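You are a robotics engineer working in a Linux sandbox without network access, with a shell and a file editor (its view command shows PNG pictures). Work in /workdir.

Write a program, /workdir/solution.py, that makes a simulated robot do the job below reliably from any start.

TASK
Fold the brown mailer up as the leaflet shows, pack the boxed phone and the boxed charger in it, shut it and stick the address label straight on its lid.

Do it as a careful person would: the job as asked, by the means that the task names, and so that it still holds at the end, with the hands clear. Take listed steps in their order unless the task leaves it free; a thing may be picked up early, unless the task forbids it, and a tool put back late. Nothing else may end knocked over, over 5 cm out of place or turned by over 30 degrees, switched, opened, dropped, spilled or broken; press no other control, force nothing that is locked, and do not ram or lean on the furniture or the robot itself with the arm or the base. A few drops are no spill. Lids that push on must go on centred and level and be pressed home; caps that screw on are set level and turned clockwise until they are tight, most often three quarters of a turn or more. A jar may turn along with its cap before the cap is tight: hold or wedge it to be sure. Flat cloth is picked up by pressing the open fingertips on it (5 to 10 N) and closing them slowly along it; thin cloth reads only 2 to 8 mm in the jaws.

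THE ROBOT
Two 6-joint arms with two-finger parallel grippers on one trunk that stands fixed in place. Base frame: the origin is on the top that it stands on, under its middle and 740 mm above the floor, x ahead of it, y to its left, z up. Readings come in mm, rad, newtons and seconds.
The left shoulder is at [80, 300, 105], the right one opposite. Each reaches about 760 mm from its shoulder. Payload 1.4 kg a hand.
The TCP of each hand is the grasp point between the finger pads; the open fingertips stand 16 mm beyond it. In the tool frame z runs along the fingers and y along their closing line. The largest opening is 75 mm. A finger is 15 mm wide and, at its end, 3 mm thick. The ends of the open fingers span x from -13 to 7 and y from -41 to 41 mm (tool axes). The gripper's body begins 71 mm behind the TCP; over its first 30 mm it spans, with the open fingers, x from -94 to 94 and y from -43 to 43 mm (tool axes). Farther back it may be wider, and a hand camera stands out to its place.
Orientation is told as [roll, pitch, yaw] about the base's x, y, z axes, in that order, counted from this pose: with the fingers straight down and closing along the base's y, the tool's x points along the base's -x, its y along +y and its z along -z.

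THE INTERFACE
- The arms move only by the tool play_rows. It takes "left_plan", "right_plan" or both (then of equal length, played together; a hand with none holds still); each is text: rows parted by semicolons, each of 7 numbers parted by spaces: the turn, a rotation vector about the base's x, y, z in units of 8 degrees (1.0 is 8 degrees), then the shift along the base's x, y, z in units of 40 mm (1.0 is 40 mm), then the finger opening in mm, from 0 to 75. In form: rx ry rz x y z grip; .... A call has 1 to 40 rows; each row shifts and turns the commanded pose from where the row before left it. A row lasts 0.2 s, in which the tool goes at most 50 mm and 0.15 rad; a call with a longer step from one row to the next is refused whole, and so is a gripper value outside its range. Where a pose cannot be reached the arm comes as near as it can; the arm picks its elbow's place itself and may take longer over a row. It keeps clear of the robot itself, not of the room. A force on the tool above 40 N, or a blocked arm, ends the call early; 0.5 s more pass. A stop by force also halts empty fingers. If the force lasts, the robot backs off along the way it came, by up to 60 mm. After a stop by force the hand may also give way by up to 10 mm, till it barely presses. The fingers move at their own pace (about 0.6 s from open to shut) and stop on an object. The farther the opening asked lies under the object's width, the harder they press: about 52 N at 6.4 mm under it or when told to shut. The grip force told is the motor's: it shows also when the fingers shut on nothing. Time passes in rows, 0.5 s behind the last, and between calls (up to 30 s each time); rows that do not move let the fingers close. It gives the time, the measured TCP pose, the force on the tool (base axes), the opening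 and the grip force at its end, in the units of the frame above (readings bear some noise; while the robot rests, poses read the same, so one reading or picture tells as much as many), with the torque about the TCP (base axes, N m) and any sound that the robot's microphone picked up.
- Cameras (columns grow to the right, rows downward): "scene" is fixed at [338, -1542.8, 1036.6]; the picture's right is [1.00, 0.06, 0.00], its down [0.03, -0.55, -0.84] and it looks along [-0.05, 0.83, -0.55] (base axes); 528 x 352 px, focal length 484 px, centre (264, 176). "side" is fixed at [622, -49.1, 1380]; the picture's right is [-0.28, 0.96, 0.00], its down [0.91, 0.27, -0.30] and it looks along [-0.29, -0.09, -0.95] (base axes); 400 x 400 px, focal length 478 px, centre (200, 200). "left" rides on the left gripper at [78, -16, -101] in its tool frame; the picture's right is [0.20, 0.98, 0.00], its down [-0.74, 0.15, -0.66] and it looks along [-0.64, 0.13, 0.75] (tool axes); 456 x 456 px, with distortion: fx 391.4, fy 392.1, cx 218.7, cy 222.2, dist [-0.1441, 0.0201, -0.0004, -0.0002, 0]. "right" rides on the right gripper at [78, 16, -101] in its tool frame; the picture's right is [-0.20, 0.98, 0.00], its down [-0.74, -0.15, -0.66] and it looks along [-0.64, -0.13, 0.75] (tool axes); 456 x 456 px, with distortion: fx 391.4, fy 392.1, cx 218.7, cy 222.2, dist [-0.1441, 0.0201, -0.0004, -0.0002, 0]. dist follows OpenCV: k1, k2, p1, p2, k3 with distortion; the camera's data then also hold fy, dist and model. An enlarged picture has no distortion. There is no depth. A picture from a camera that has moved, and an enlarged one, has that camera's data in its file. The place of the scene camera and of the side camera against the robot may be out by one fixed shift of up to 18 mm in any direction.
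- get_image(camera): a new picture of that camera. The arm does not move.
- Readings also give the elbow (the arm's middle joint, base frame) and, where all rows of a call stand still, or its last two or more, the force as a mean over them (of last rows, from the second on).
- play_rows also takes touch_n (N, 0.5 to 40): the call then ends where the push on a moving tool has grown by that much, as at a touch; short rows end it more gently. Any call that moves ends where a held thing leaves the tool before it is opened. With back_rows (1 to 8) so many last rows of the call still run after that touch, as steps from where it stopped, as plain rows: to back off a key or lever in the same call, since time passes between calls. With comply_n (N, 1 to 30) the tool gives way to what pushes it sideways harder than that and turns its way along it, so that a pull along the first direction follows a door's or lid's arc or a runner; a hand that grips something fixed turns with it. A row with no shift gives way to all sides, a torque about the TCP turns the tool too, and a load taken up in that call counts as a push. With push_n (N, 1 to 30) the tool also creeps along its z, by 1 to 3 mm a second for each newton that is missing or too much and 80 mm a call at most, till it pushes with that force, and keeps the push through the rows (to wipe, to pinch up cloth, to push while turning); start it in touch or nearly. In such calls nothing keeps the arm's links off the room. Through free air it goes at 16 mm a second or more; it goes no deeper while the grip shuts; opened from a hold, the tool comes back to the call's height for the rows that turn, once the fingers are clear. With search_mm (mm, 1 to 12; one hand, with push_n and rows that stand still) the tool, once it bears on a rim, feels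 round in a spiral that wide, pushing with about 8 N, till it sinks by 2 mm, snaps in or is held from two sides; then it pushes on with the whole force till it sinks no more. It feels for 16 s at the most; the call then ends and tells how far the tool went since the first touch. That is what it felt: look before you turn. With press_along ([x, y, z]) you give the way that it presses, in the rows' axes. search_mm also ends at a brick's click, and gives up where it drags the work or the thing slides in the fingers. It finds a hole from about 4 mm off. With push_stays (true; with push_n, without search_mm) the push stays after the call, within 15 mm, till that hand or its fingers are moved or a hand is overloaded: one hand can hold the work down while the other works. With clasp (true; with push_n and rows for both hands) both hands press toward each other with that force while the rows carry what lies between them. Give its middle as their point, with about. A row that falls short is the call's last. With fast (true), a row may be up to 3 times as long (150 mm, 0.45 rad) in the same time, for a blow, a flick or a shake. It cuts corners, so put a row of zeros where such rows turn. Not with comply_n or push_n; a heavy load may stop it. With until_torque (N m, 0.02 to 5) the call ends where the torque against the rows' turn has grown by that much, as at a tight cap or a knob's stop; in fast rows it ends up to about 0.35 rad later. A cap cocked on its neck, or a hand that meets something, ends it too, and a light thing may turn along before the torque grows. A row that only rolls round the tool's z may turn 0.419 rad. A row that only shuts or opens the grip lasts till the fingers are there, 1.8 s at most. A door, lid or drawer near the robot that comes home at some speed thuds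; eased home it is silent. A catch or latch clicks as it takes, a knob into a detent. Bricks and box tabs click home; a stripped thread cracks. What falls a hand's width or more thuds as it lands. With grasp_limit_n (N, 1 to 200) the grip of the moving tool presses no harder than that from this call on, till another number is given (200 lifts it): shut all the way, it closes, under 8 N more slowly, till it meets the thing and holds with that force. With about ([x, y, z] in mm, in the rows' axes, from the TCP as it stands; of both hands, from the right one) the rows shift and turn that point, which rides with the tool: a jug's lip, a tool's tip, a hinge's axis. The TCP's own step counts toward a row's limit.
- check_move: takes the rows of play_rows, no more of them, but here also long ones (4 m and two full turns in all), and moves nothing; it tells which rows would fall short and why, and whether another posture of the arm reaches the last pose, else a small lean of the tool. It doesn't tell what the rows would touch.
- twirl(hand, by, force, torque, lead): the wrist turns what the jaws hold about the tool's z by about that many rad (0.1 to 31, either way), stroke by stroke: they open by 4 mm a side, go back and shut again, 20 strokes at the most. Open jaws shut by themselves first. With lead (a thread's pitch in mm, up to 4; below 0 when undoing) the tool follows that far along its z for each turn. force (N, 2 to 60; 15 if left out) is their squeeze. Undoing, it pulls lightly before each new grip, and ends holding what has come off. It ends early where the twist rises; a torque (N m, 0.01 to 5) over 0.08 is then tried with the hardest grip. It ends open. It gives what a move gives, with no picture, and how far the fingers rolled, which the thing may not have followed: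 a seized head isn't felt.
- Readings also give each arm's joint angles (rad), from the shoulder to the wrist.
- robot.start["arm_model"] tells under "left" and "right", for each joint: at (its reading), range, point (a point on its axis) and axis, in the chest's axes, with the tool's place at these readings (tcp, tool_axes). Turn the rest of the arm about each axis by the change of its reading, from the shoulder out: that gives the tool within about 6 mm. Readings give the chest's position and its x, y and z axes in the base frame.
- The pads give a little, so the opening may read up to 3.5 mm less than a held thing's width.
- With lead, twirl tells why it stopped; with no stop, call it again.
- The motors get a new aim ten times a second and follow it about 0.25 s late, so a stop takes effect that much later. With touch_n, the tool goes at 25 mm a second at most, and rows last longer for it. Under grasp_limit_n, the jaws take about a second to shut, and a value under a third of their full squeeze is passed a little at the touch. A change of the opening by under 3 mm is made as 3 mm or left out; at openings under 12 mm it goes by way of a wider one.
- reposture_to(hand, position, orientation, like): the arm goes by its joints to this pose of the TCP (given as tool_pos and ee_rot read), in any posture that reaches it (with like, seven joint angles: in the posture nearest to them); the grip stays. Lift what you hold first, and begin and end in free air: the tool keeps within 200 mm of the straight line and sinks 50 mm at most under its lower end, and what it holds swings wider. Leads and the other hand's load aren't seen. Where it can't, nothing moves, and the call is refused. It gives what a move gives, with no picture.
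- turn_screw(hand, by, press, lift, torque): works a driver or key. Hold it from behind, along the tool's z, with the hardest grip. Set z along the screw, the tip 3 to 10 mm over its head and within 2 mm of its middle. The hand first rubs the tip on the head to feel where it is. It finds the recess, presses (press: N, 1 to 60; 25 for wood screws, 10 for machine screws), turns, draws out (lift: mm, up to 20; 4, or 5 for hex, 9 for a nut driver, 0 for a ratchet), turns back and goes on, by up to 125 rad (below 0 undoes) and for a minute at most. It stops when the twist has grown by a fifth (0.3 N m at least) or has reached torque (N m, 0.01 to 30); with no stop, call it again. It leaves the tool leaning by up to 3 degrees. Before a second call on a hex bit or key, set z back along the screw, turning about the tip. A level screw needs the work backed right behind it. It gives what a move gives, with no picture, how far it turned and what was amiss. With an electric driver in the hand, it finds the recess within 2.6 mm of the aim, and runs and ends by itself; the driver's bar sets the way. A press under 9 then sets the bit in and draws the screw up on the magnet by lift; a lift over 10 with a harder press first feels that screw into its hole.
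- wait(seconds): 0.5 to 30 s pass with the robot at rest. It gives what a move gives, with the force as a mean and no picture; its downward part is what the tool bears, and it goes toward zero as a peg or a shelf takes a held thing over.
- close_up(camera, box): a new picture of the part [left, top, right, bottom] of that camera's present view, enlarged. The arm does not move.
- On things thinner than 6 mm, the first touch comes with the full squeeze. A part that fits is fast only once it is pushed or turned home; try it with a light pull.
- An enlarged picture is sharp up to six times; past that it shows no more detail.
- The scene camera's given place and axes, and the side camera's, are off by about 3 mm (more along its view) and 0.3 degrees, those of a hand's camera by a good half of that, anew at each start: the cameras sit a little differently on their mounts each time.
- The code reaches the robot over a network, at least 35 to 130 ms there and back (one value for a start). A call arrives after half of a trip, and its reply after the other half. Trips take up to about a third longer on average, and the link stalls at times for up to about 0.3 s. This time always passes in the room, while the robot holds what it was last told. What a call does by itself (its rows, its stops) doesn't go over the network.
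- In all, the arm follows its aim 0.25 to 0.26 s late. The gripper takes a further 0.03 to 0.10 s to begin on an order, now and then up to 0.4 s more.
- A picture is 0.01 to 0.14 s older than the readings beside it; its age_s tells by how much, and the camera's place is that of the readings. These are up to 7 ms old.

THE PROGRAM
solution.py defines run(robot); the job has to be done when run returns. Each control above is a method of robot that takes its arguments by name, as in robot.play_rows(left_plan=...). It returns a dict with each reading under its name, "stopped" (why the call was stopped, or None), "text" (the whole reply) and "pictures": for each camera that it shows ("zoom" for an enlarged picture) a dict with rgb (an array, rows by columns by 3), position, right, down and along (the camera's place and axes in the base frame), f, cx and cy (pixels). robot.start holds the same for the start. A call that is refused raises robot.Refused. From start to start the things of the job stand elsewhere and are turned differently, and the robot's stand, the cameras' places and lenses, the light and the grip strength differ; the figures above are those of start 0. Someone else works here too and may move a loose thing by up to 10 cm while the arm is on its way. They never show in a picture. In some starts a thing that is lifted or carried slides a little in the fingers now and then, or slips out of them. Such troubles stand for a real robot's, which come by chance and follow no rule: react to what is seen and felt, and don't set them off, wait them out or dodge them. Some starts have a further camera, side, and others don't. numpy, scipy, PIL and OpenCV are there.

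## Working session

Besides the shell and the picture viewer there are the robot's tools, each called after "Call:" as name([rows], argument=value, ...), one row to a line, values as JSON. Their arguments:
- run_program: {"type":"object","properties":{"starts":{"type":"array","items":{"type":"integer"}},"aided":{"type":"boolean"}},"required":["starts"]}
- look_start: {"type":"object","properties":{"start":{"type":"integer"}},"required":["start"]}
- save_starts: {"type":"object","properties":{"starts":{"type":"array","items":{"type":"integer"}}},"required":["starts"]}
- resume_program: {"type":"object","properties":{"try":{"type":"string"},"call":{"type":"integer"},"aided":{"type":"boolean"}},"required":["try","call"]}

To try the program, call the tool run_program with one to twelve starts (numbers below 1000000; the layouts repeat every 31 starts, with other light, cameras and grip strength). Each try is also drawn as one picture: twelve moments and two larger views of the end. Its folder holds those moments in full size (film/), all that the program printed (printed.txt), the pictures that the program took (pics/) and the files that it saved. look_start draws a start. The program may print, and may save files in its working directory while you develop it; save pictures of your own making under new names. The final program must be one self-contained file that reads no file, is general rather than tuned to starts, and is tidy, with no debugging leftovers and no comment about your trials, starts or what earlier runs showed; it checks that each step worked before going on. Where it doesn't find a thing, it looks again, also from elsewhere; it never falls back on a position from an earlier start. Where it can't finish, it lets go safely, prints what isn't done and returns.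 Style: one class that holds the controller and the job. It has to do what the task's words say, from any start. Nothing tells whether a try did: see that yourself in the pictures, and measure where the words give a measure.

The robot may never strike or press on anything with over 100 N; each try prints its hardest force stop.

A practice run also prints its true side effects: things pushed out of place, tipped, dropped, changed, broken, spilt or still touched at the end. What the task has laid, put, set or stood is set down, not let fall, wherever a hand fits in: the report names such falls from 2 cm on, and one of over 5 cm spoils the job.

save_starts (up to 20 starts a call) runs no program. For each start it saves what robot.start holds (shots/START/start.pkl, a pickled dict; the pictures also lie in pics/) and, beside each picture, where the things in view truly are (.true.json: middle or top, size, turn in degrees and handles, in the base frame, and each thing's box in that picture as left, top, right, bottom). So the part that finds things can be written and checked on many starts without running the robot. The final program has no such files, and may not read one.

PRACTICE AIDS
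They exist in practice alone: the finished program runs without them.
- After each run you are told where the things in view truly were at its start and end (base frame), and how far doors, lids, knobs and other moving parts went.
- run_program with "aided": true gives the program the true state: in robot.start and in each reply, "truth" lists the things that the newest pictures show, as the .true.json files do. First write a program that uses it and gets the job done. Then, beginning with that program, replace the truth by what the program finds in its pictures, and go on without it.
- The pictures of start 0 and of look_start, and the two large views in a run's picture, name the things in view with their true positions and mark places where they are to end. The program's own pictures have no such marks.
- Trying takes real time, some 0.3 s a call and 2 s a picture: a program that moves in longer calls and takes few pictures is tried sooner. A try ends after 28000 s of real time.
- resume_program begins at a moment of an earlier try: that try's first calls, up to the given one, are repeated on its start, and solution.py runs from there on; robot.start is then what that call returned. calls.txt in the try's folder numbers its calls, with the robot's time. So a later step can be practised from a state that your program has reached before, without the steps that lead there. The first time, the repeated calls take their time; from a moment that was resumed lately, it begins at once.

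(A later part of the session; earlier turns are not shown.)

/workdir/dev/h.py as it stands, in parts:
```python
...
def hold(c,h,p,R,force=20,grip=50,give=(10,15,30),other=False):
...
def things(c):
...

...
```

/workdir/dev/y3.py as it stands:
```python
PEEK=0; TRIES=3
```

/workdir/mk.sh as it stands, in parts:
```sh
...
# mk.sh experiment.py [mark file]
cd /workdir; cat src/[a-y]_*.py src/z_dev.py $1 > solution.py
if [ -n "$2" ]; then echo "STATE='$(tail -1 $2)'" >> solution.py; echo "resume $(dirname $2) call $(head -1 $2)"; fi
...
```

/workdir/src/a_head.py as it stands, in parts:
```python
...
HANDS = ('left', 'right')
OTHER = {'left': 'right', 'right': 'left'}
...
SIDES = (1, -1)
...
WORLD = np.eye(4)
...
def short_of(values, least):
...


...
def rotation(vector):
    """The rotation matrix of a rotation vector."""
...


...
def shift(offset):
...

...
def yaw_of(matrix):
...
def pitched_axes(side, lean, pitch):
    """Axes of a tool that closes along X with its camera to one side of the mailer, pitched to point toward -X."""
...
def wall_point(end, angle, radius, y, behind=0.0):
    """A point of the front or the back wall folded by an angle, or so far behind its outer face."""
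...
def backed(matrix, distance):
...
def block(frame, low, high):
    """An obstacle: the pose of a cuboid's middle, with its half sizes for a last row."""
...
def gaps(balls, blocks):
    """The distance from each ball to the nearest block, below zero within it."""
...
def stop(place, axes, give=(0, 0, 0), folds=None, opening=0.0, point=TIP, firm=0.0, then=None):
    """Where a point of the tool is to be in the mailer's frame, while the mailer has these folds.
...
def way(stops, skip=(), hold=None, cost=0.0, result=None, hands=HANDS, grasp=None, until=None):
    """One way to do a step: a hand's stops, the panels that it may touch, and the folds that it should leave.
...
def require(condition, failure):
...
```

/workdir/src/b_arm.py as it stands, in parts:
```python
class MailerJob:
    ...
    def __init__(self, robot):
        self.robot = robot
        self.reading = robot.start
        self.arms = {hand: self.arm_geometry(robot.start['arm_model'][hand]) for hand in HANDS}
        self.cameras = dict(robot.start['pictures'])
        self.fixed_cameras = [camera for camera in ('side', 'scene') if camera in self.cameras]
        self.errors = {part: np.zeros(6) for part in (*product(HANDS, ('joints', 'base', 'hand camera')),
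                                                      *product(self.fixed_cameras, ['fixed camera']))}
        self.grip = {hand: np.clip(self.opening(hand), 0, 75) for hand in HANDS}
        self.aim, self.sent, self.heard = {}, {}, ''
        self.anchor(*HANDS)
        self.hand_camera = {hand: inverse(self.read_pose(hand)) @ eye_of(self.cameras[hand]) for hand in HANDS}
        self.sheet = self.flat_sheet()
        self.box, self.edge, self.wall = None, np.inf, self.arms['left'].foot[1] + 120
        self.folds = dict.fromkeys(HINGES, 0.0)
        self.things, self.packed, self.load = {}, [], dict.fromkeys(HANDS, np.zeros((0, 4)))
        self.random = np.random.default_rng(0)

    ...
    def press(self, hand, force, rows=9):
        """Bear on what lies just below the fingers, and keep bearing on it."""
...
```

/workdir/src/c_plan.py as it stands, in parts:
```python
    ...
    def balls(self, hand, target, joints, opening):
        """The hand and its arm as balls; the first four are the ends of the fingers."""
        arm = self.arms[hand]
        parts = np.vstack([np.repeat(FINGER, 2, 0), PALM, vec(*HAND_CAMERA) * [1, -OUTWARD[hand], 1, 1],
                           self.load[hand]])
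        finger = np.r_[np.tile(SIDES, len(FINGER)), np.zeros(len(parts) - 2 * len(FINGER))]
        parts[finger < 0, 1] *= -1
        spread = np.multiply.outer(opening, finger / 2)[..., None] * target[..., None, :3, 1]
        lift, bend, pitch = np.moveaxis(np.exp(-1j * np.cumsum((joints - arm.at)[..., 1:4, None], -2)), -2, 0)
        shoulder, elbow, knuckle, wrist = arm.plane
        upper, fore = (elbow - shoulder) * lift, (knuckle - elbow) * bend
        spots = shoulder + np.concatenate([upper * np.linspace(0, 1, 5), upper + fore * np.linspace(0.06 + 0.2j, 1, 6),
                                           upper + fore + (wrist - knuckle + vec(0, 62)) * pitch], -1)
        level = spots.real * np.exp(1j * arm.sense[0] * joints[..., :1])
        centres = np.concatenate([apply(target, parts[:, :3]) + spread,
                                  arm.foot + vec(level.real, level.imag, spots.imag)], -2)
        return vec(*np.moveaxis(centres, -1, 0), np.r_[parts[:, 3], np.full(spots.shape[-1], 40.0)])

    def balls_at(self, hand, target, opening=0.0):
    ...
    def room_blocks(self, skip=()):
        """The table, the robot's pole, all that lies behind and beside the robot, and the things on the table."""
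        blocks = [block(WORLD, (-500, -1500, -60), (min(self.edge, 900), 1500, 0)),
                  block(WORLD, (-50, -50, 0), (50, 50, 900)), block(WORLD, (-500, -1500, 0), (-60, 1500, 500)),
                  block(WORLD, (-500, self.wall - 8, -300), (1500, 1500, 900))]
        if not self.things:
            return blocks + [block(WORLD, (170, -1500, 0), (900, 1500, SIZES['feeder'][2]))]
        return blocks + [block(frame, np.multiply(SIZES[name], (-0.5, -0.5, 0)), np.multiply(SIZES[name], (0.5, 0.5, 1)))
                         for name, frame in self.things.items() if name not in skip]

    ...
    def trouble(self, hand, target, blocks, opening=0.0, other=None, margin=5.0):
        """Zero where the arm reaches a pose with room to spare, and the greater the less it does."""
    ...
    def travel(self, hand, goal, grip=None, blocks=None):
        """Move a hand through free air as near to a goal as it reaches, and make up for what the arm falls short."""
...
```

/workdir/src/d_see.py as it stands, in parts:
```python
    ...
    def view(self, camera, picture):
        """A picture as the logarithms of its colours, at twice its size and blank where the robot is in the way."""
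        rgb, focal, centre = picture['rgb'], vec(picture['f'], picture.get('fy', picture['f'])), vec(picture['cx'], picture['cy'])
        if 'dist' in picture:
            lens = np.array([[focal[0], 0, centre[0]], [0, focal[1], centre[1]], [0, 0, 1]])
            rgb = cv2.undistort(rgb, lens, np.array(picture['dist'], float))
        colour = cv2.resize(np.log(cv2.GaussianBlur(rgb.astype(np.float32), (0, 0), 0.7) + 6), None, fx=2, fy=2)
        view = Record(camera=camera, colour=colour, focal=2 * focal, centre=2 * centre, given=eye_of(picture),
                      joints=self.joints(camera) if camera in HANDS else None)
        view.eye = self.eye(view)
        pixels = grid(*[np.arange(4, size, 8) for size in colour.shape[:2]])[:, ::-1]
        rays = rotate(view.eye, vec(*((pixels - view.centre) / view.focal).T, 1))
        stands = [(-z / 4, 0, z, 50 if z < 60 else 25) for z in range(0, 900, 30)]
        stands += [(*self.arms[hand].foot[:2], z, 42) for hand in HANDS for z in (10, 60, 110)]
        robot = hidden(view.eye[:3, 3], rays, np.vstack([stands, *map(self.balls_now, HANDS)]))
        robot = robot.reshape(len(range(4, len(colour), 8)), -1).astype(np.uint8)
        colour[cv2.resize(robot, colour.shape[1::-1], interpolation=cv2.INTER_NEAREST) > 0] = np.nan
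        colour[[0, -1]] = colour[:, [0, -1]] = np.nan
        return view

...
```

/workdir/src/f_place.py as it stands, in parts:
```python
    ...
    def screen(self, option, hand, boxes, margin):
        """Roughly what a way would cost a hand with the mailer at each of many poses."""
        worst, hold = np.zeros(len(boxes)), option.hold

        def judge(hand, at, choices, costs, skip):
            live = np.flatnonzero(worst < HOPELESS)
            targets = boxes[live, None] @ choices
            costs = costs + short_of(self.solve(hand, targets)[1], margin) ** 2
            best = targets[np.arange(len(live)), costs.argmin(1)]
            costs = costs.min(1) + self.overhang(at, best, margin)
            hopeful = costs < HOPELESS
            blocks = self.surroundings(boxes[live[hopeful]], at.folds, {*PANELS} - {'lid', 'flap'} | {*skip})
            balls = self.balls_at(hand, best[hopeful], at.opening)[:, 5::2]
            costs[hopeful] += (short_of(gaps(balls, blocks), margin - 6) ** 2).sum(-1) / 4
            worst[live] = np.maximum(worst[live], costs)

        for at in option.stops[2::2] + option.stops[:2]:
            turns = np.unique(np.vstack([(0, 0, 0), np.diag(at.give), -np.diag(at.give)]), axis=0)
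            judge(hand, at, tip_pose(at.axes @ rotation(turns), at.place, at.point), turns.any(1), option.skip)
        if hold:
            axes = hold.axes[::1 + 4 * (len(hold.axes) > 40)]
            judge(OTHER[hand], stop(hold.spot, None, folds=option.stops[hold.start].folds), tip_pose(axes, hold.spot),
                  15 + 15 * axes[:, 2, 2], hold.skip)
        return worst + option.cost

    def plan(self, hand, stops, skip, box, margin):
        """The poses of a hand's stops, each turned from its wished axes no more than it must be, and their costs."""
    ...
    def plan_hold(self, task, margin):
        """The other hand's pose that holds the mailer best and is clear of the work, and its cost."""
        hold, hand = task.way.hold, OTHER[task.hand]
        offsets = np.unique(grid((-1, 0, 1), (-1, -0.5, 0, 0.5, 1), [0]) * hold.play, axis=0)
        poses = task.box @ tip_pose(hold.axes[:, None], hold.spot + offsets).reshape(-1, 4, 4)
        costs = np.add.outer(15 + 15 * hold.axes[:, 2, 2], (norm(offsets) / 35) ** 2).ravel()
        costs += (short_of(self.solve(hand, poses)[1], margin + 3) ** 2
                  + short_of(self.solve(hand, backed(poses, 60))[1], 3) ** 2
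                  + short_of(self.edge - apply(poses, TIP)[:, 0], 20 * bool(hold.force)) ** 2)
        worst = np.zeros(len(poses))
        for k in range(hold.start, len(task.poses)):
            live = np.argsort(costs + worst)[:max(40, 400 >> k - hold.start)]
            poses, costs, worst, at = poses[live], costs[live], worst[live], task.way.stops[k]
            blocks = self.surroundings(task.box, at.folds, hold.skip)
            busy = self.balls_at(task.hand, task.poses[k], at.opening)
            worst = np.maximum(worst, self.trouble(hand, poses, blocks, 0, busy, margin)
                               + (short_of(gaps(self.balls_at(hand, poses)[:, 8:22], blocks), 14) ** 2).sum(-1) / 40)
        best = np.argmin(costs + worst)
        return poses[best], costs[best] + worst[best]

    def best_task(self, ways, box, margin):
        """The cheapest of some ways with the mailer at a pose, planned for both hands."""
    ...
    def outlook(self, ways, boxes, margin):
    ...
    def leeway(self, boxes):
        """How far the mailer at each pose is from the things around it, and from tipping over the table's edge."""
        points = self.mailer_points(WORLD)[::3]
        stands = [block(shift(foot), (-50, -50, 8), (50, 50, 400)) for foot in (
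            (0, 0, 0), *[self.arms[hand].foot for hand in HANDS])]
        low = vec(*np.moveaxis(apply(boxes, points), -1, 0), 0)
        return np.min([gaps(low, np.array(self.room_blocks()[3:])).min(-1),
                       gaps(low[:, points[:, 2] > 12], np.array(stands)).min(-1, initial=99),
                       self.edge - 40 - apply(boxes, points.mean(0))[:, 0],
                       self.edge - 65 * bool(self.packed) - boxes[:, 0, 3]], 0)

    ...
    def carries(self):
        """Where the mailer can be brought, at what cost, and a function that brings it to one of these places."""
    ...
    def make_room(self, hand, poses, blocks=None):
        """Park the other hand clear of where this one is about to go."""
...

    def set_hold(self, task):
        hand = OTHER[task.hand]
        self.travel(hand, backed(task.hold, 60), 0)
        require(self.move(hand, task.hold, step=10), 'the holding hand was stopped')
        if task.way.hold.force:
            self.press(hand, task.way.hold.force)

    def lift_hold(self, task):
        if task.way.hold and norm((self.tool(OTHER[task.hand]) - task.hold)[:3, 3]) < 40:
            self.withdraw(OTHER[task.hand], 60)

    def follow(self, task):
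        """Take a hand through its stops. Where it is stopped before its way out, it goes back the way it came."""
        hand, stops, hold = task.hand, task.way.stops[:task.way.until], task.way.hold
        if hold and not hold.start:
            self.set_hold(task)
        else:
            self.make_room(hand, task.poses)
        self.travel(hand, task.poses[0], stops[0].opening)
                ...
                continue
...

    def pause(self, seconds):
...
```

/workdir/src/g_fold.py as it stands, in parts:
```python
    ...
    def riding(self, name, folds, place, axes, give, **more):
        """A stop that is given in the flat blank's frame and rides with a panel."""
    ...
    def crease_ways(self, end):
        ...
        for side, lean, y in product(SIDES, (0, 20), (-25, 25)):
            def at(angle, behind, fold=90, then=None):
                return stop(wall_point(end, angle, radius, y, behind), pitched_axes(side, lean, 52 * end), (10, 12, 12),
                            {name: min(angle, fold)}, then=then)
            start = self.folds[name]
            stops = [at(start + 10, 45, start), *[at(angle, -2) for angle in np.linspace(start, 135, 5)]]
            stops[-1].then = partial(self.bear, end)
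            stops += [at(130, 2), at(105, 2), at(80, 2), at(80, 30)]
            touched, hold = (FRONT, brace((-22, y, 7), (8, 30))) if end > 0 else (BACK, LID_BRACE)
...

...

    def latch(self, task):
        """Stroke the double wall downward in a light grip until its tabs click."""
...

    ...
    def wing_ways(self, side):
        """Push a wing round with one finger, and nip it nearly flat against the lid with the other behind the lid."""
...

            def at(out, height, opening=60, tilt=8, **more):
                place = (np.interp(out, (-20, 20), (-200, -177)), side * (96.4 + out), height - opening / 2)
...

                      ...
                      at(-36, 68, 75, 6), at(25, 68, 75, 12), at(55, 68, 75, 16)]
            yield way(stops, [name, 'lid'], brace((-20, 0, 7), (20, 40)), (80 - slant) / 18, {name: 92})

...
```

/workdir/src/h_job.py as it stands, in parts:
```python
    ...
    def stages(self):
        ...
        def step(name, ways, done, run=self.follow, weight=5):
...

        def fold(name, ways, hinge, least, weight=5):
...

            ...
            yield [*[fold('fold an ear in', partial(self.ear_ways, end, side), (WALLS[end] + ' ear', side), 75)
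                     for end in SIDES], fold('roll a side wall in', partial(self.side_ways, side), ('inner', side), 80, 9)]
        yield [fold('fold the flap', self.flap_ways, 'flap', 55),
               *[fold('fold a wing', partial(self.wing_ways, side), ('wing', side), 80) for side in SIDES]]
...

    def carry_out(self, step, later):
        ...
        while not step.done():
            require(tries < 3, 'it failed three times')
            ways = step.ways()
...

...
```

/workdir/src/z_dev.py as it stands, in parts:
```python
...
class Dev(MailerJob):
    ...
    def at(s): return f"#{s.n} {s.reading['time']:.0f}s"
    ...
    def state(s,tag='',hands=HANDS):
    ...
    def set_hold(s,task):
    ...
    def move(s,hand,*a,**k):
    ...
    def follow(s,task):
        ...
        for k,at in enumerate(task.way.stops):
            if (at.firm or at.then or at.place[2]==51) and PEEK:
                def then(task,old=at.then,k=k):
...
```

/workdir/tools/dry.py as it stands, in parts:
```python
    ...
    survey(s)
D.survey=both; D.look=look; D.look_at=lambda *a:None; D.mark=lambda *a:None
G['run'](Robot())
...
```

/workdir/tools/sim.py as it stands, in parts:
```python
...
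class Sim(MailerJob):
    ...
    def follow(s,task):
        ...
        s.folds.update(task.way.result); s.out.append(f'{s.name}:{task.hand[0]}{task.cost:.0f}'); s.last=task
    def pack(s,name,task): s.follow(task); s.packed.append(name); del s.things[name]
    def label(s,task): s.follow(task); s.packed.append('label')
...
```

View /workdir/view/a.png

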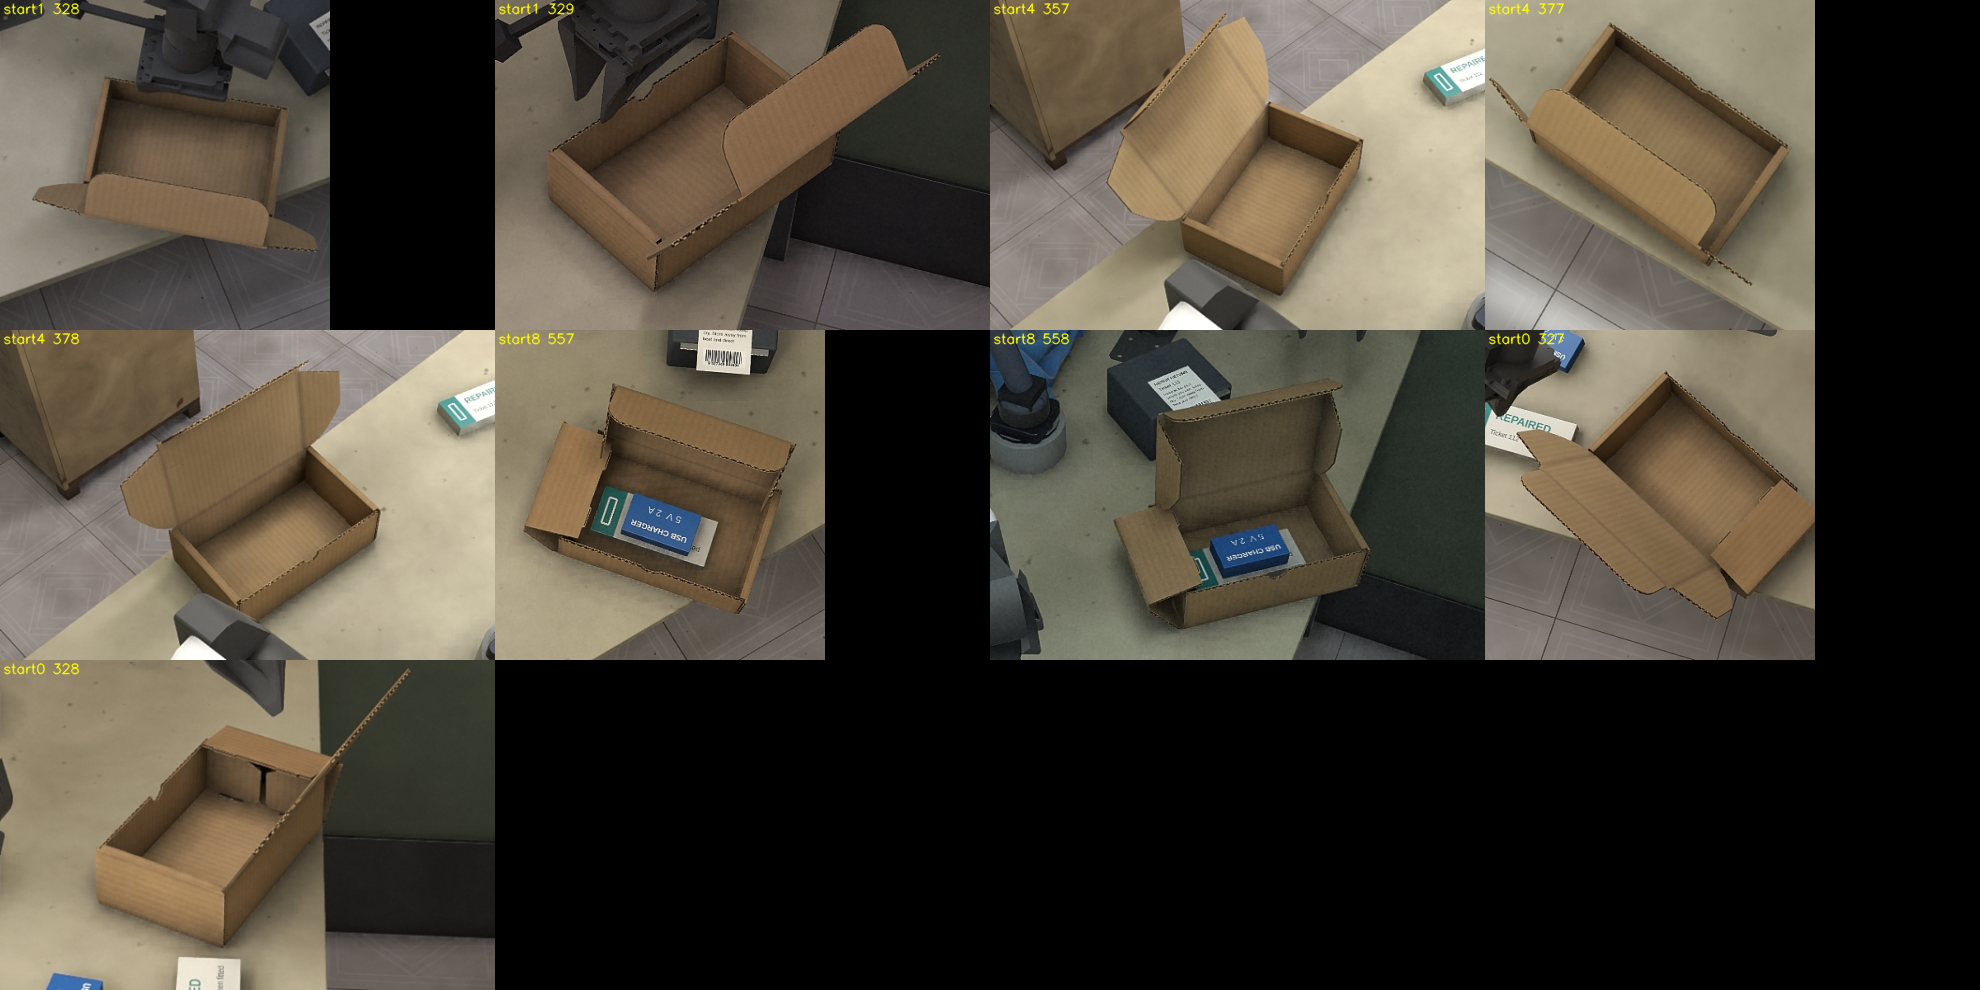

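```bash
cd /workdir && cat > tools/ed.py <<'E'
def ed(path,*pairs):
    p='/workdir/src/'+path; s=open(p).read()
    for a,b in zip(pairs[::2],pairs[1::2]):
        if isinstance(a,tuple):
            i=s.index(a[0]); j=s.index(a[1],i) if a[1] else len(s); s=s[:i]+b+s[j:]
        else:
            assert s.count(a)>=1,(path,a); s=s.replace(a,b)
    open(p,'w').write(s)
E
python3 - <<'E'
exec(open('tools/ed.py').read())
ed('c_plan.py','upper * np.linspace(0, 1, 5)','upper * np.linspace(0.5, 1, 3)',
 "block(WORLD, (-500, self.wall - 8, -300), (1500, 1500, 900))]","block(WORLD, (-500, self.wall - 8, -300), (1500, 1500, 900)),\n                  *[block(shift(self.arms[hand].foot), (-42, -42, 0), (42, 42, 145)) for hand in HANDS]]",
 "The table, the robot's pole, all that lies behind and beside the robot, and the things on the table.","The table, the robot's pole and shoulders, all that lies behind and beside it, and the things.")
ed('f_place.py',"15 + 15 * axes[:, 2, 2], hold.skip","(3 + hold.force) * (1 + axes[:, 2, 2]), hold.skip",
 "np.add.outer(15 + 15 * hold.axes[:, 2, 2],","np.add.outer((3 + hold.force) * (1 + hold.axes[:, 2, 2]),",
 """            worst = np.maximum(worst, self.trouble(hand, poses, blocks, 0, busy, margin)
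                               + (short_of(gaps(self.balls_at(hand, poses)[:, 8:22], blocks), 14) ** 2).sum(-1) / 40)
""","""            flanks = short_of(gaps(self.balls_at(hand, poses)[:, 8:22], blocks), 14) ** 2
            worst = np.maximum(worst, self.trouble(hand, poses, blocks, 0, busy, margin) + flanks.sum(-1) / 40)
""",
 "np.array(self.room_blocks()[3:])","np.array(self.room_blocks()[5:])",
 ("    def set_hold(self","    def lift_hold"),'''    def set_hold(self, task):
        """Bring the other hand to its hold; the push is raised in steps, since it overshoots."""
        hand, force = OTHER[task.hand], task.way.hold.force
        self.travel(hand, backed(task.hold, 60), 0)
        require(self.move(hand, task.hold, step=10), 'the holding hand was stopped')
        for push in range(min(force, 7), force + 1, 7) if force else ():
            if not self.press(hand, push, 5):
                self.press(hand, push / 2)
                break

''',
 """        if hold and not hold.start:
            self.set_hold(task)""","""        if hold and not hold.start:
            self.make_room(OTHER[hand], [backed(task.hold, 60), task.hold])
            self.set_hold(task)""")
ed('c_plan.py',"""                  block(WORLD, (-500, self.wall - 8, -300), (1500, 1500, 900)),
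                  *[block(shift(self.arms[hand].foot), (-42, -42, 0), (42, 42, 145)) for hand in HANDS]]""","""                  *[block(shift(self.arms[hand].foot), (-42, -42, 0), (42, 42, 145)) for hand in HANDS],
                  block(WORLD, (-500, self.wall - 8, -300), (1500, 1500, 900))]""")
ed('d_see.py',"for z in (10, 60, 110)]","for z in (10, 60, 110, 160)]")
ed('g_fold.py',"""            def at(angle, behind, fold=90, then=None):
                return stop(wall_point(end, angle, radius, y, behind), pitched_axes(side, lean, 52 * end), (10, 12, 12),
                            {name: min(angle, fold)}, then=then)
""","""            def at(angle, behind, fold=90):
                return stop(wall_point(end, angle, radius, y, behind), pitched_axes(side, lean, 52 * end), (10, 12, 12),
                            {name: min(angle, fold)})
""",
 "            stops[-1].then = partial(self.bear, end)\n","            stops[-1].then, stops[-1].folds[name] = partial(self.bear, end), 120 + 30 * end\n",
 ("            def at(out, height, opening=60","            yield way(stops, [name, 'lid']"),'''            def at(out, height, opening=60, tilt=8, sway=0, **more):
                place = (np.interp(out, (-20, 20), (-195, -168)), side * (96.4 + out), height - opening / 2)
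                return self.riding('lid', {'lid': self.folds['lid'] + sway}, place, rotation((side * tilt, 0, 0)) @ axes,
                                   (6, 8, 0), opening=opening, **more)

            stops = [at(85, -22), at(40, -18), at(35, 14, sway=8, firm=12), at(24, 27, sway=8, firm=12), at(10, 37, sway=4)]
            if self.folds[name] > 45:
                stops = [at(70, 36)]
            stops += [at(-12, 37), at(-32, 28, 40, 4), at(-36, 6, 12, 0, firm=1, then=self.pause(4)),
                      at(-36, 68, 75, 6), at(25, 68, 75, 12), at(55, 68, 75, 16)]
''')
ed('b_arm.py',"self.things, self.packed, self.load = {}, [], dict","self.things, self.packed, self.load = {}, [], dict")
ed('h_job.py',"fold('roll a side wall in', partial(self.side_ways, side), ('inner', side), 80, 9)]","\n                   step('roll a side wall in', partial(self.side_ways, side), partial(self.packed.count, side),\n                        partial(self.roll, side), 9)]","for end in SIDES], \n","for end in SIDES],\n","tries < 3, 'it failed three times'","tries < 4, 'it failed four times'")
ed('g_fold.py',"    def latch(self, task):","""    def roll(self, side, task):
        self.follow(task)
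        self.packed += [side] * ('click' in self.heard)

    def latch(self, task):""")
ed('f_place.py',"65 * bool(self.packed)","65 * ('phone' in self.packed)")
ed('z_dev.py',"if (at.firm or at.then or at.place[2]==51) and PEEK:","if (at.firm or at.then or s.k in ALL) and (PEEK or s.k in ALL):","LAST=99","LAST=99; ALL=()")
E
sed -i "s/    def pack(s,name,task)/    def roll(s,side,task): s.follow(task); s.packed.append(side)\n    def pack(s,name,task)/" tools/sim.py
sed -i "s/D.survey=both;/D.roll=lambda s,side,task:(s.follow(task),s.packed.append(side)); D.survey=both;/" tools/dry.py
cat > /tmp/a.py <<'E'
exec(open('/workdir/tools/st.py').read())
for run,m in (('078_start3',12),('078_start8',13),('078_start4',12)):
    c=state(run,m); c.packed+=[1,-1]; print(run,c.box[:2,3],yaw_of(c.box),c.folds['lid'],c.folds['flap'])
    boxes,costs,_=c.carries()
    for side in SIDES:
        ways=list(c.wing_ways(side)); o=c.outlook(ways,boxes,9); ok=np.flatnonzero((o<15)&np.isfinite(costs)); print(' side',side,len(ok),'of',np.isfinite(costs).sum())
        for k in ok[np.argsort(o[ok])][::max(1,len(ok)//6)][:6]:
            t=c.best_task(ways,boxes[k],8); print('   ',np.r_[boxes[k,:2,3],yaw_of(boxes[k])].round(),round(o[k],1),round(t.cost,1),*([t.hand,round(c.plan(t.hand,t.way.stops,t.way.skip,t.box,8)[1].max(),1)] if t.cost<1e9 else []))
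E
OMP_NUM_THREADS=1 python3 /tmp/a.py
```

```text
078_start3 [ 304. -117.] -159.0 -32.2 70.9
 side 1 84 of 5357
    [319. -27. 171.] 0.0 1.2 right 0.0
    [ 319.   63. -179.] 0.0 1.2 right 0.0
    [319. -57. 171.] 1.0 1.6 right 0.4
    [ 319.  213. -159.] 1.5 1.9 right 0.7
    [ 334. -147.  141.] 2.2 4.8 right 2.9
    [ 319. -147.  151.] 6.2 2.7 right 1.4
 side -1 262 of 5357
    [ 334.   33. -179.] 1.0 4.1 left 2.9
    [364.  93.  21.] 1.0 1.3 right 0.0
    [349. 243.  21.] 1.3 2.3 right 1.0
    [379.  63.  21.] 2.0 1.4 right 0.0
    [394. 243.  -9.] 3.3 41.6 right 40.6
    [379.  93.   1.] 4.5 2.4 right 2.0
078_start8 [325.  50.] -175.0 -27.7 66.4
 side 1 130 of 5107
    [ 325. -100.  155.] 0.7 1.2 right 0.0
    [ 310. -100.  145.] 2.8 4.8 right 2.5
    [280. -40. 165.] 3.0 1.2 right 0.0
    [325. -70. 175.] 3.0 1.9 right 0.7
    [ 340.   50. -175.] 3.0 1.3 right 0.0
    [ 280. -100.  175.] 4.0 3.4 right 1.1
 side -1 305 of 5107
    [ 385. -100.    5.] 2.2 2.8 right 0.4
    [310. 260.  15.] 3.0 18.5 right 16.7
    [295. 260.   5.] 3.0 18.4 right 16.7
    [385. 110.  15.] 4.0 1.7 right 0.0
    [340. 290.  35.] 4.0 2.3 right 0.5
    [295. 290.   5.] 8.0 35.0 right 33.4
078_start4 [319.  56.] -163.0 -34.5 71.6
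 side 1 477 of 4710
    [ 319.   56. -173.] 0.0 1.3 right 0.0
    [ 214.  176. -153.] 0.7 2.3 right 0.0
    [ 259.   26. -173.] 1.0 0.9 right 0.0
    [349. 266. 127.] 14.2 0.7 right 0.0
    [334. -64. 157.] 14.2 1.5 right 0.3
    [319.  -4. 167.] 14.2 1.5 right 0.3
 side -1 536 of 4710
    [ 334.   56. -163.] 0.5 2.0 left 0.7
    [334. 176. -13.] 1.6 1.4 right 1.1
    [379.  86. -33.] 4.8 3.7 right 3.4
    [364. 356.  -3.] 5.8 0.6 right 0.3
    [ 319.  -94. -153.] 14.2 2.1 left 1.4
    [ 334.  -34. -163.] 14.2 1.2 left 0.0
```

```bash
cd /workdir; ls; wc -l src/*; cat mk.sh; cat dev/y3.py; cat src/a_head.py
```

```text
__pycache__
dev
lg.sh
mk.sh
old
pics
runs
sh.sh
shots
show.sh
solution.py
src
start0
stp.sh
tools
view
  339 src/a_head.py
  208 src/b_arm.py
  122 src/c_plan.py
  184 src/d_see.py
  119 src/e_find.py
    9 src/e_look.py
  263 src/f_place.py
  181 src/g_fold.py
  166 src/h_job.py
  125 src/z_dev.py
 1716 total
#!/bin/bash
# mk.sh experiment.py [mark file]
cd /workdir; cat src/[a-y]_*.py src/z_dev.py $1 > solution.py
if [ -n "$2" ]; then echo "STATE='$(tail -1 $2)'" >> solution.py; echo "resume $(dirname $2) call $(head -1 $2)"; fi
python3 -m py_compile solution.py
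PEEK=0; TRIES=3
"""Folds a roll-end mailer, packs a phone and a charger in it, shuts it and labels it.

Lengths are in mm and angles in degrees; joint angles alone are in radians. Poses are 4 x 4 matrices, and most
functions also take arrays of them. The mailer's frame has its origin under the middle of its floor, X toward the
front wall and Z up. A side of the mailer is named by the sign of its Y.
"""
import re
from functools import partial
from itertools import groupby, product
from types import SimpleNamespace as Record

import cv2
import numpy as np
from scipy.optimize import least_squares
from scipy.sparse import csr_matrix
from scipy.sparse.csgraph import dijkstra
from scipy.spatial import cKDTree
from scipy.spatial.transform import Rotation

HANDS = ('left', 'right')
OTHER = {'left': 'right', 'right': 'left'}
OUTWARD = {'left': 1, 'right': -1}
SIDES = (1, -1)
JOINTS = [0, 1, 3, 4, 5, 6]
TOOL_DOWN = np.diag([-1.0, 1.0, -1.0])
WORLD = np.eye(4)
TIP = np.array([-3.0, 0.0, 16.0])
SAG_PER_NM = np.array([0.0, 0.1, 0.13, 0.42, 0.55, 0.0])
BASE_LEAN = np.array([0.0, -0.85, 0.0, 4.2, 0.0, 2.4])
# How far the joints' zeros, and the turn and place of an arm's base or of a camera, may be from what the robot tells.
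DOUBTS = {'joints': (0.3, 0.4, 0.6, 2.3, 1.2, 2.3), 'base': (0.1, 0.1, 0.01, 1.2, 1.2, 1.2),
          'hand camera': (0.2, 0.2, 0.2, 1.7, 1.7, 1.7), 'fixed camera': (0.3, 0.3, 0.3, 12, 12, 12)}
GIVE_PER_N = 0.3
# Costs of a way to do a step: one that is taken without a search for a better place, and one that is never taken.
GOOD, HOPELESS = 7.0, 40.0

# The hand as balls (x, y, z, radius) in the tool's frame: one shut finger, from its tip back, and the rest.
FINGER = np.array([(1, 2, 12, 4), (-2, 3, -2, 7), (0, 6, -18, 8), (-24, 5, -18, 6), (-2, 10, -36, 10),
                   (-24, 10, -36, 10), (-44, 8, -36, 8), (-6, 14, -58, 13), (-32, 14, -58, 13), (-58, 14, -60, 13),
                   (-84, 14, -64, 12)], float)
PALM = np.array([(x, y, -83, 13) for x in (-5, -31, -57, -83) for y in (-31, 31)]
                + [(-44, 0, z, 30) for z in (-100, -125, -150, -175)]
                + [(-82, 0, -105, 17), (-5, 0, -88, 15)] + [(x, 0, -119, 10) for x in (12, 32, 52)], float)
HAND_CAMERA = (83.0, 16.0, -112.0, 18.0)

SIZES = {'phone': (135.0, 56.0, 18.0), 'charger': (80.0, 46.0, 20.0), 'feeder': (118.0, 120.0, 75.0),
         'label': (90.0, 60.0, 75.0)}
LABEL_ON_FEEDER, LABEL_ASIDE = 38.0, 20.0
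PEEL = [(5, 0, 12), (5, 0, 27), (15, 0, 47), (35, 0, 70)]

CARD = 3.0
# Each panel: parent, a point of its crease, the axis that folds it inward, and its outline in the flat blank.
PANELS = {
    'floor': (None, None, None, [(66.4, 108.2), (-66.4, 108.2), (-66.4, -108.2), (66.4, -108.2)]),
    'front': ('floor', (66.4, 0), (0, -1), [(66.4, -105), (129.3, -105), (129.3, -11), (119, -4), (119, 4),
                                            (129.3, 11), (129.3, 105), (66.4, 105)]),
    'back': ('floor', (-66.4, 0), (0, 1), [(-66.4, 105), (-129.3, 105), (-129.3, -105), (-66.4, -105)]),
    'lid': ('back', (-129.3, 0), (0, 1), [(-129.3, 97), (-259, 97), (-259, -97), (-129.3, -97)]),
    'flap': ('lid', (-259, 0), (0, 1), [(-259, 92.5), (-296, 92.5), (-310, 86), (-315.7, 72),
                                        (-315.7, -72), (-310, -86), (-296, -92.5), (-259, -92.5)]),
}
EAR = [(69.3, 104.8), (127, 104.8), (125, 141.7), (111.3, 167), (69.3, 167)]
INNER_END = [(60.7, 238.5), (47, 238.5), (46, 241.5), (24, 241.5), (23, 238.5)]
for sign in SIDES:
    PANELS.update({(part, sign): (parent, (0, sign * crease), (sign, 0), [(x, sign * y) for x, y in outline][::sign])
                   for part, parent, crease, outline in (
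        ('front ear', 'front', 104.8, EAR),
        ('back ear', 'back', 104.8, [(-x, y) for x, y in EAR[::-1]]),
        ('wing', 'lid', 96.4, [(-132.4, 96.4), (-134, 105), (-138, 114.6), (-146, 124), (-157, 133),
                               (-186, 150.7), (-233, 150.7), (-252, 96.4)]),
        ('outer', 'floor', 108.2, [(67.9, 108.2), (67.9, 171.2), (-67.9, 171.2), (-67.9, 108.2)]),
        ('rim', ('outer', sign), 171.2, [(63.6, 171.2), (63.6, 178), (-63.6, 178), (-63.6, 171.2)]),
        ('inner', ('rim', sign), 178.0, [(63.6, 178), *INNER_END, *[(-x, y) for x, y in INNER_END[::-1]],
                                         (-63.6, 178)]))})
HINGES = list(PANELS)[1:]
WALLS = {1: 'front', -1: 'back'}
LID = ['lid', 'flap', ('wing', 1), ('wing', -1)]
FRONT = ['front', ('front ear', 1), ('front ear', -1)]
BACK = ['back', ('back ear', 1), ('back ear', -1), *LID]

# Steps of colour across an edge, as weights of the logarithms of red, green and blue that make them about one.
BRIGHT = np.full(3, 1 / 3)
BROWN = np.array([1.5, -1.0, -0.5]) / 0.2
TEAL = np.array([-1.0, 1.0, 0.0]) / 0.3
BLUE = np.array([-1.0, 0.0, 1.0]) / 0.6
CREAM = BRIGHT / 0.6 + np.array([0.5, 0.5, -1.0]) / 0.25
# The top of each thing: lines with its inside to their left, and the step of colour across them.
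LOOKS = {
    'phone': [([(-42, -28), (67.5, -28), (67.5, 28), (-42, 28)], BRIGHT / 0.4),
              ([(-42, 28), (-67.5, 28), (-67.5, -28), (-42, -28), (-42, 28)], TEAL)],
    'charger': [([(40, -23), (40, 23), (-40, 23), (-40, -23), (40, -23)], BLUE)],
    'label': [([(15, 30), (-45, 30), (-45, -30), (15, -30)], BRIGHT / 0.9),
              ([(25, -30), (45, -30), (45, 30), (25, 30)], BRIGHT / 0.45),
              ([(0, 60), (-97, 60), (-97, -60), (0, -60)], -BRIGHT / 0.6)]}


def vec(*values):
    return np.stack(np.broadcast_arrays(*values), -1).astype(float)


def norm(vector):
    return np.linalg.norm(vector, axis=-1)


def unit(vector):
    return np.asarray(vector, float) / np.maximum(norm(vector), 1e-9)[..., None]


def sin(degrees):
    return np.sin(np.radians(degrees))


def cos(degrees):
    return np.cos(np.radians(degrees))


def wrap(degrees, period=360.0):
    return (degrees + period / 2) % period - period / 2


def bearing(vector):
    return np.degrees(np.arctan2(vector[..., 1], vector[..., 0]))


def short_of(values, least):
    return np.maximum(0, least - values)


def grid(*axes):
    """Every combination of the axes' values, one to a row."""
    return vec(*np.meshgrid(*axes, indexing='ij')).reshape(-1, len(axes))


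def rotation(vector):
    """The rotation matrix of a rotation vector."""
    vector = np.radians(vector)
    return Rotation.from_rotvec(vector.reshape(-1, 3)).as_matrix().reshape(*vector.shape, 3)


def rotation_vector(matrix):
    axes = matrix[..., :3, :3]
    return np.degrees(Rotation.from_matrix(axes.reshape(-1, 3, 3)).as_rotvec()).reshape(axes.shape[:-1])


def pose(axes, place=(0, 0, 0)):
    matrix = np.zeros(np.broadcast_shapes(np.shape(axes)[:-2], np.shape(place)[:-1]) + (4, 4))
    matrix[..., :3, :3], matrix[..., :3, 3], matrix[..., 3, 3] = axes, place, 1
    return matrix


def shift(offset):
    return pose(WORLD[:3, :3], offset)


def raised(matrix, height):
    return shift(vec(0, 0, height)) @ matrix


def rotate(matrix, vector):
    return (matrix[..., :3, :3] @ np.asarray(vector, float)[..., None])[..., 0]


def turn(vector, centre):
    """The motion that turns by a rotation vector about a point."""
    axes = rotation(vector)
    return pose(axes, centre - rotate(axes, centre))


def flat_pose(x, y, yaw):
    return pose(rotation(vec(0, 0, yaw)), vec(x, y, 0))


def yaw_of(matrix):
    return bearing(matrix[..., :2, 0])


def inverse(matrix):
    axes = np.swapaxes(matrix[..., :3, :3], -1, -2)
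    return pose(axes, -rotate(axes, matrix[..., :3, 3]))


def apply(matrix, points):
    """Where each pose takes a point, or each of a row of points."""
    place = matrix[..., :3, 3] if np.ndim(points) == 1 else matrix[..., None, :3, 3]
    return np.asarray(points, float) @ np.swapaxes(matrix[..., :3, :3], -1, -2) + place


def between(first, last, part):
    part = np.asarray(part, float)[..., None]
    axes = rotation(part * rotation_vector(last @ inverse(first))) @ first[:3, :3]
    return pose(axes, first[:3, 3] + part * (last - first)[:3, 3])


def tool_axes(camera, lean=0.0, roll=0.0):
    """Axes of a tool whose camera is at the given bearing.

    With lean the fingers point away from the camera's side, with roll they swing along their closing line.
    """
    return rotation(vec(0, 0, camera + 180)) @ rotation(vec(0, -lean, 0)) @ rotation(vec(roll, 0, 0)) @ TOOL_DOWN


def tip_pose(axes, place, point=TIP):
    """The pose of the TCP that puts a point of the tool at a place."""
    return pose(axes, place - rotate(axes, point))


def pitched_axes(side, lean, pitch):
    """Axes of a tool that closes along X with its camera to one side of the mailer, pitched to point toward -X."""
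    return rotation(vec(0, pitch, 0)) @ tool_axes(90 * side, lean)


def rolled_axes(lean, roll):
    """Axes of a tool that closes along Y with its camera to the mailer's front, rolled to point toward -Y."""
    return rotation(vec(-roll, 0, 0)) @ tool_axes(0, lean)


def axes_along(fingers, camera):
    return np.array([camera, np.cross(fingers, camera), fingers]).T


def wall_point(end, angle, radius, y, behind=0.0):
    """A point of the front or the back wall folded by an angle, or so far behind its outer face."""
    return vec(end * (66.4 + radius * cos(angle) + behind * sin(angle)), y,
               CARD / 2 + radius * sin(angle) - behind * cos(angle))


def lid_point(rise, short, above):
    """A point over the lid, so far short of its end, when it rises at an angle from the upright back wall."""
    return vec(-66.4, 0, 64.5) + rotate(rotation(vec(0, -rise, 0)), (129.7 - short, 0, above))


def flap_point(rise, curl, radius, above=CARD / 2, short=0.0):
    """A point over the flap, when that is folded by `curl` on the rising lid."""
    return lid_point(rise, short, 0) + rotate(rotation(vec(0, curl - rise, 0)), (radius, 0, above))


def backed(matrix, distance):
    return matrix @ shift((0, 0, -distance))


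def panel_poses(folds):
    """The motions that take the panels from the flat blank to their folded places."""
    creases, axes = (np.array([(*PANELS[name][k], z) for name in HINGES]) for k, z in ((1, CARD / 2), (2, 0)))
    poses = {'floor': WORLD}
    for name, fold in zip(HINGES, turn(axes * [[folds.get(name, 0.0)] for name in HINGES], creases)):
        poses[name] = poses[PANELS[name][0]] @ fold
    return poses


def block(frame, low, high):
    """An obstacle: the pose of a cuboid's middle, with its half sizes for a last row."""
    matrix = frame @ shift(np.add(low, high) / 2)
    matrix[..., 3, :3] = np.subtract(high, low) / 2
    return matrix


def gaps(balls, blocks):
    """The distance from each ball to the nearest block, below zero within it."""
    beyond = abs((balls[..., None, :, :3] - blocks[..., None, :3, 3]) @ blocks[..., :3, :3]) - blocks[..., 3:, :3]
    x, y, z = np.moveaxis(beyond, -1, 0)
    outside = np.sqrt(np.maximum(x, 0) ** 2 + np.maximum(y, 0) ** 2 + np.maximum(z, 0) ** 2)
    return (outside + np.minimum(np.maximum(np.maximum(x, y), z), 0)).min(-2) - balls[..., 3]


def apart(balls, others):
    """How far two sets of balls are from each other; the robot wants more room between the thick parts."""
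    first, second = balls[..., :3], others[:, :3]
    squares = (first ** 2).sum(-1)[..., None] + (second ** 2).sum(-1) - 2 * first @ second.T
    radii = balls[..., 3:] + others[:, 3] + 8 + 10 * ((balls[..., 3:] > 15) & (others[:, 3] > 15))
    return (np.sqrt(np.maximum(squares, 0)) - radii).min((-1, -2))


def stop(place, axes, give=(0, 0, 0), folds=None, opening=0.0, point=TIP, firm=0.0, then=None):
    """Where a point of the tool is to be in the mailer's frame, while the mailer has these folds.

    `give` holds the turns about the tool's own axes that count as little. A `firm` stop is made slowly, with the
    command up to that far ahead of the loaded tool. `then` is called with the task once the tool is there.
    """
    return Record(place=np.array(place, float), axes=axes, give=np.array(give, float), folds=folds or {},
                  opening=opening, point=np.array(point, float), firm=firm, then=then)


def astride(first, second, axes, **more):
    """A stop with a fingertip at each of two points, to which the tool tilts from its given axes."""
    span = second - first
    tilt = np.cross(unit(span * (1, 1, 0)), (0, 0, 1)) * bearing(vec(norm(span[:2]), span[2]))
    return stop((first + second) / 2, rotation(tilt) @ axes, (0, 12, 0), opening=min(75, norm(span)), **more)


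def brace(spot, play=(20, 40), axes=None, force=21, skip=(), start=0):
    """How the other hand holds the mailer from a given stop on: within `play` of a spot, with one of some axes."""
    if axes is None:
        axes = tool_axes(*grid(range(0, 360, 30), (0, 12, 24, 36), (-14, 0, 14)).T)
    return Record(spot=vec(*spot), play=vec(*play, 0), axes=axes, force=force, skip=skip, start=start)


def way(stops, skip=(), hold=None, cost=0.0, result=None, hands=HANDS, grasp=None, until=None):
    """One way to do a step: a hand's stops, the panels that it may touch, and the folds that it should leave.

    The stops from `until` on are only planned: they must stay possible, but wait for a new look.
    """
    return Record(stops=stops, skip=skip, hold=hold, cost=cost, result=result or {}, hands=hands, grasp=grasp,
                  until=until)


def eye_of(picture):
    return pose(np.array([picture['right'], picture['down'], picture['along']]).T, picture['position'])


def require(condition, failure):
    if not condition:
        raise RuntimeError(failure)


def six_numbers(matrix):
    return np.r_[rotation_vector(matrix), matrix[:3, 3]]


def from_six(numbers):
    return pose(rotation(numbers[:3]), numbers[3:])


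def along_lines(corners, spacing):
    """Evenly spaced points on a chain of lines, and the lines' directions there."""
    corners = vec(*np.transpose(corners), 0)
    pairs = [(a + (b - a) * (k + 0.5) / count, unit(b - a)) for a, b in zip(corners, corners[1:])
             for count in [int(round(norm(b - a) / spacing))] for k in range(count)]
    return np.swapaxes(pairs, 0, 1)


def hidden(eye, rays, balls):
    """Whether each ray from an eye meets a ball."""
    distance = norm(balls[..., :3] - eye)
    width = np.where(distance > 1.5 * balls[..., 3], (balls[..., 3] + 5) / distance, 0)
    return (unit(balls[..., :3] - eye) @ unit(rays).T > np.sqrt(short_of(width ** 2, 1))[..., None]).any(-2)


# This hold stands in the rising lid's way, which bends the lid back and leaves the mailer open to the hands.
LID_BRACE = brace((33, 0, 7), (5, 30), pitched_axes(*grid(SIDES, (0, 12), [14]).T), skip=BACK)
```

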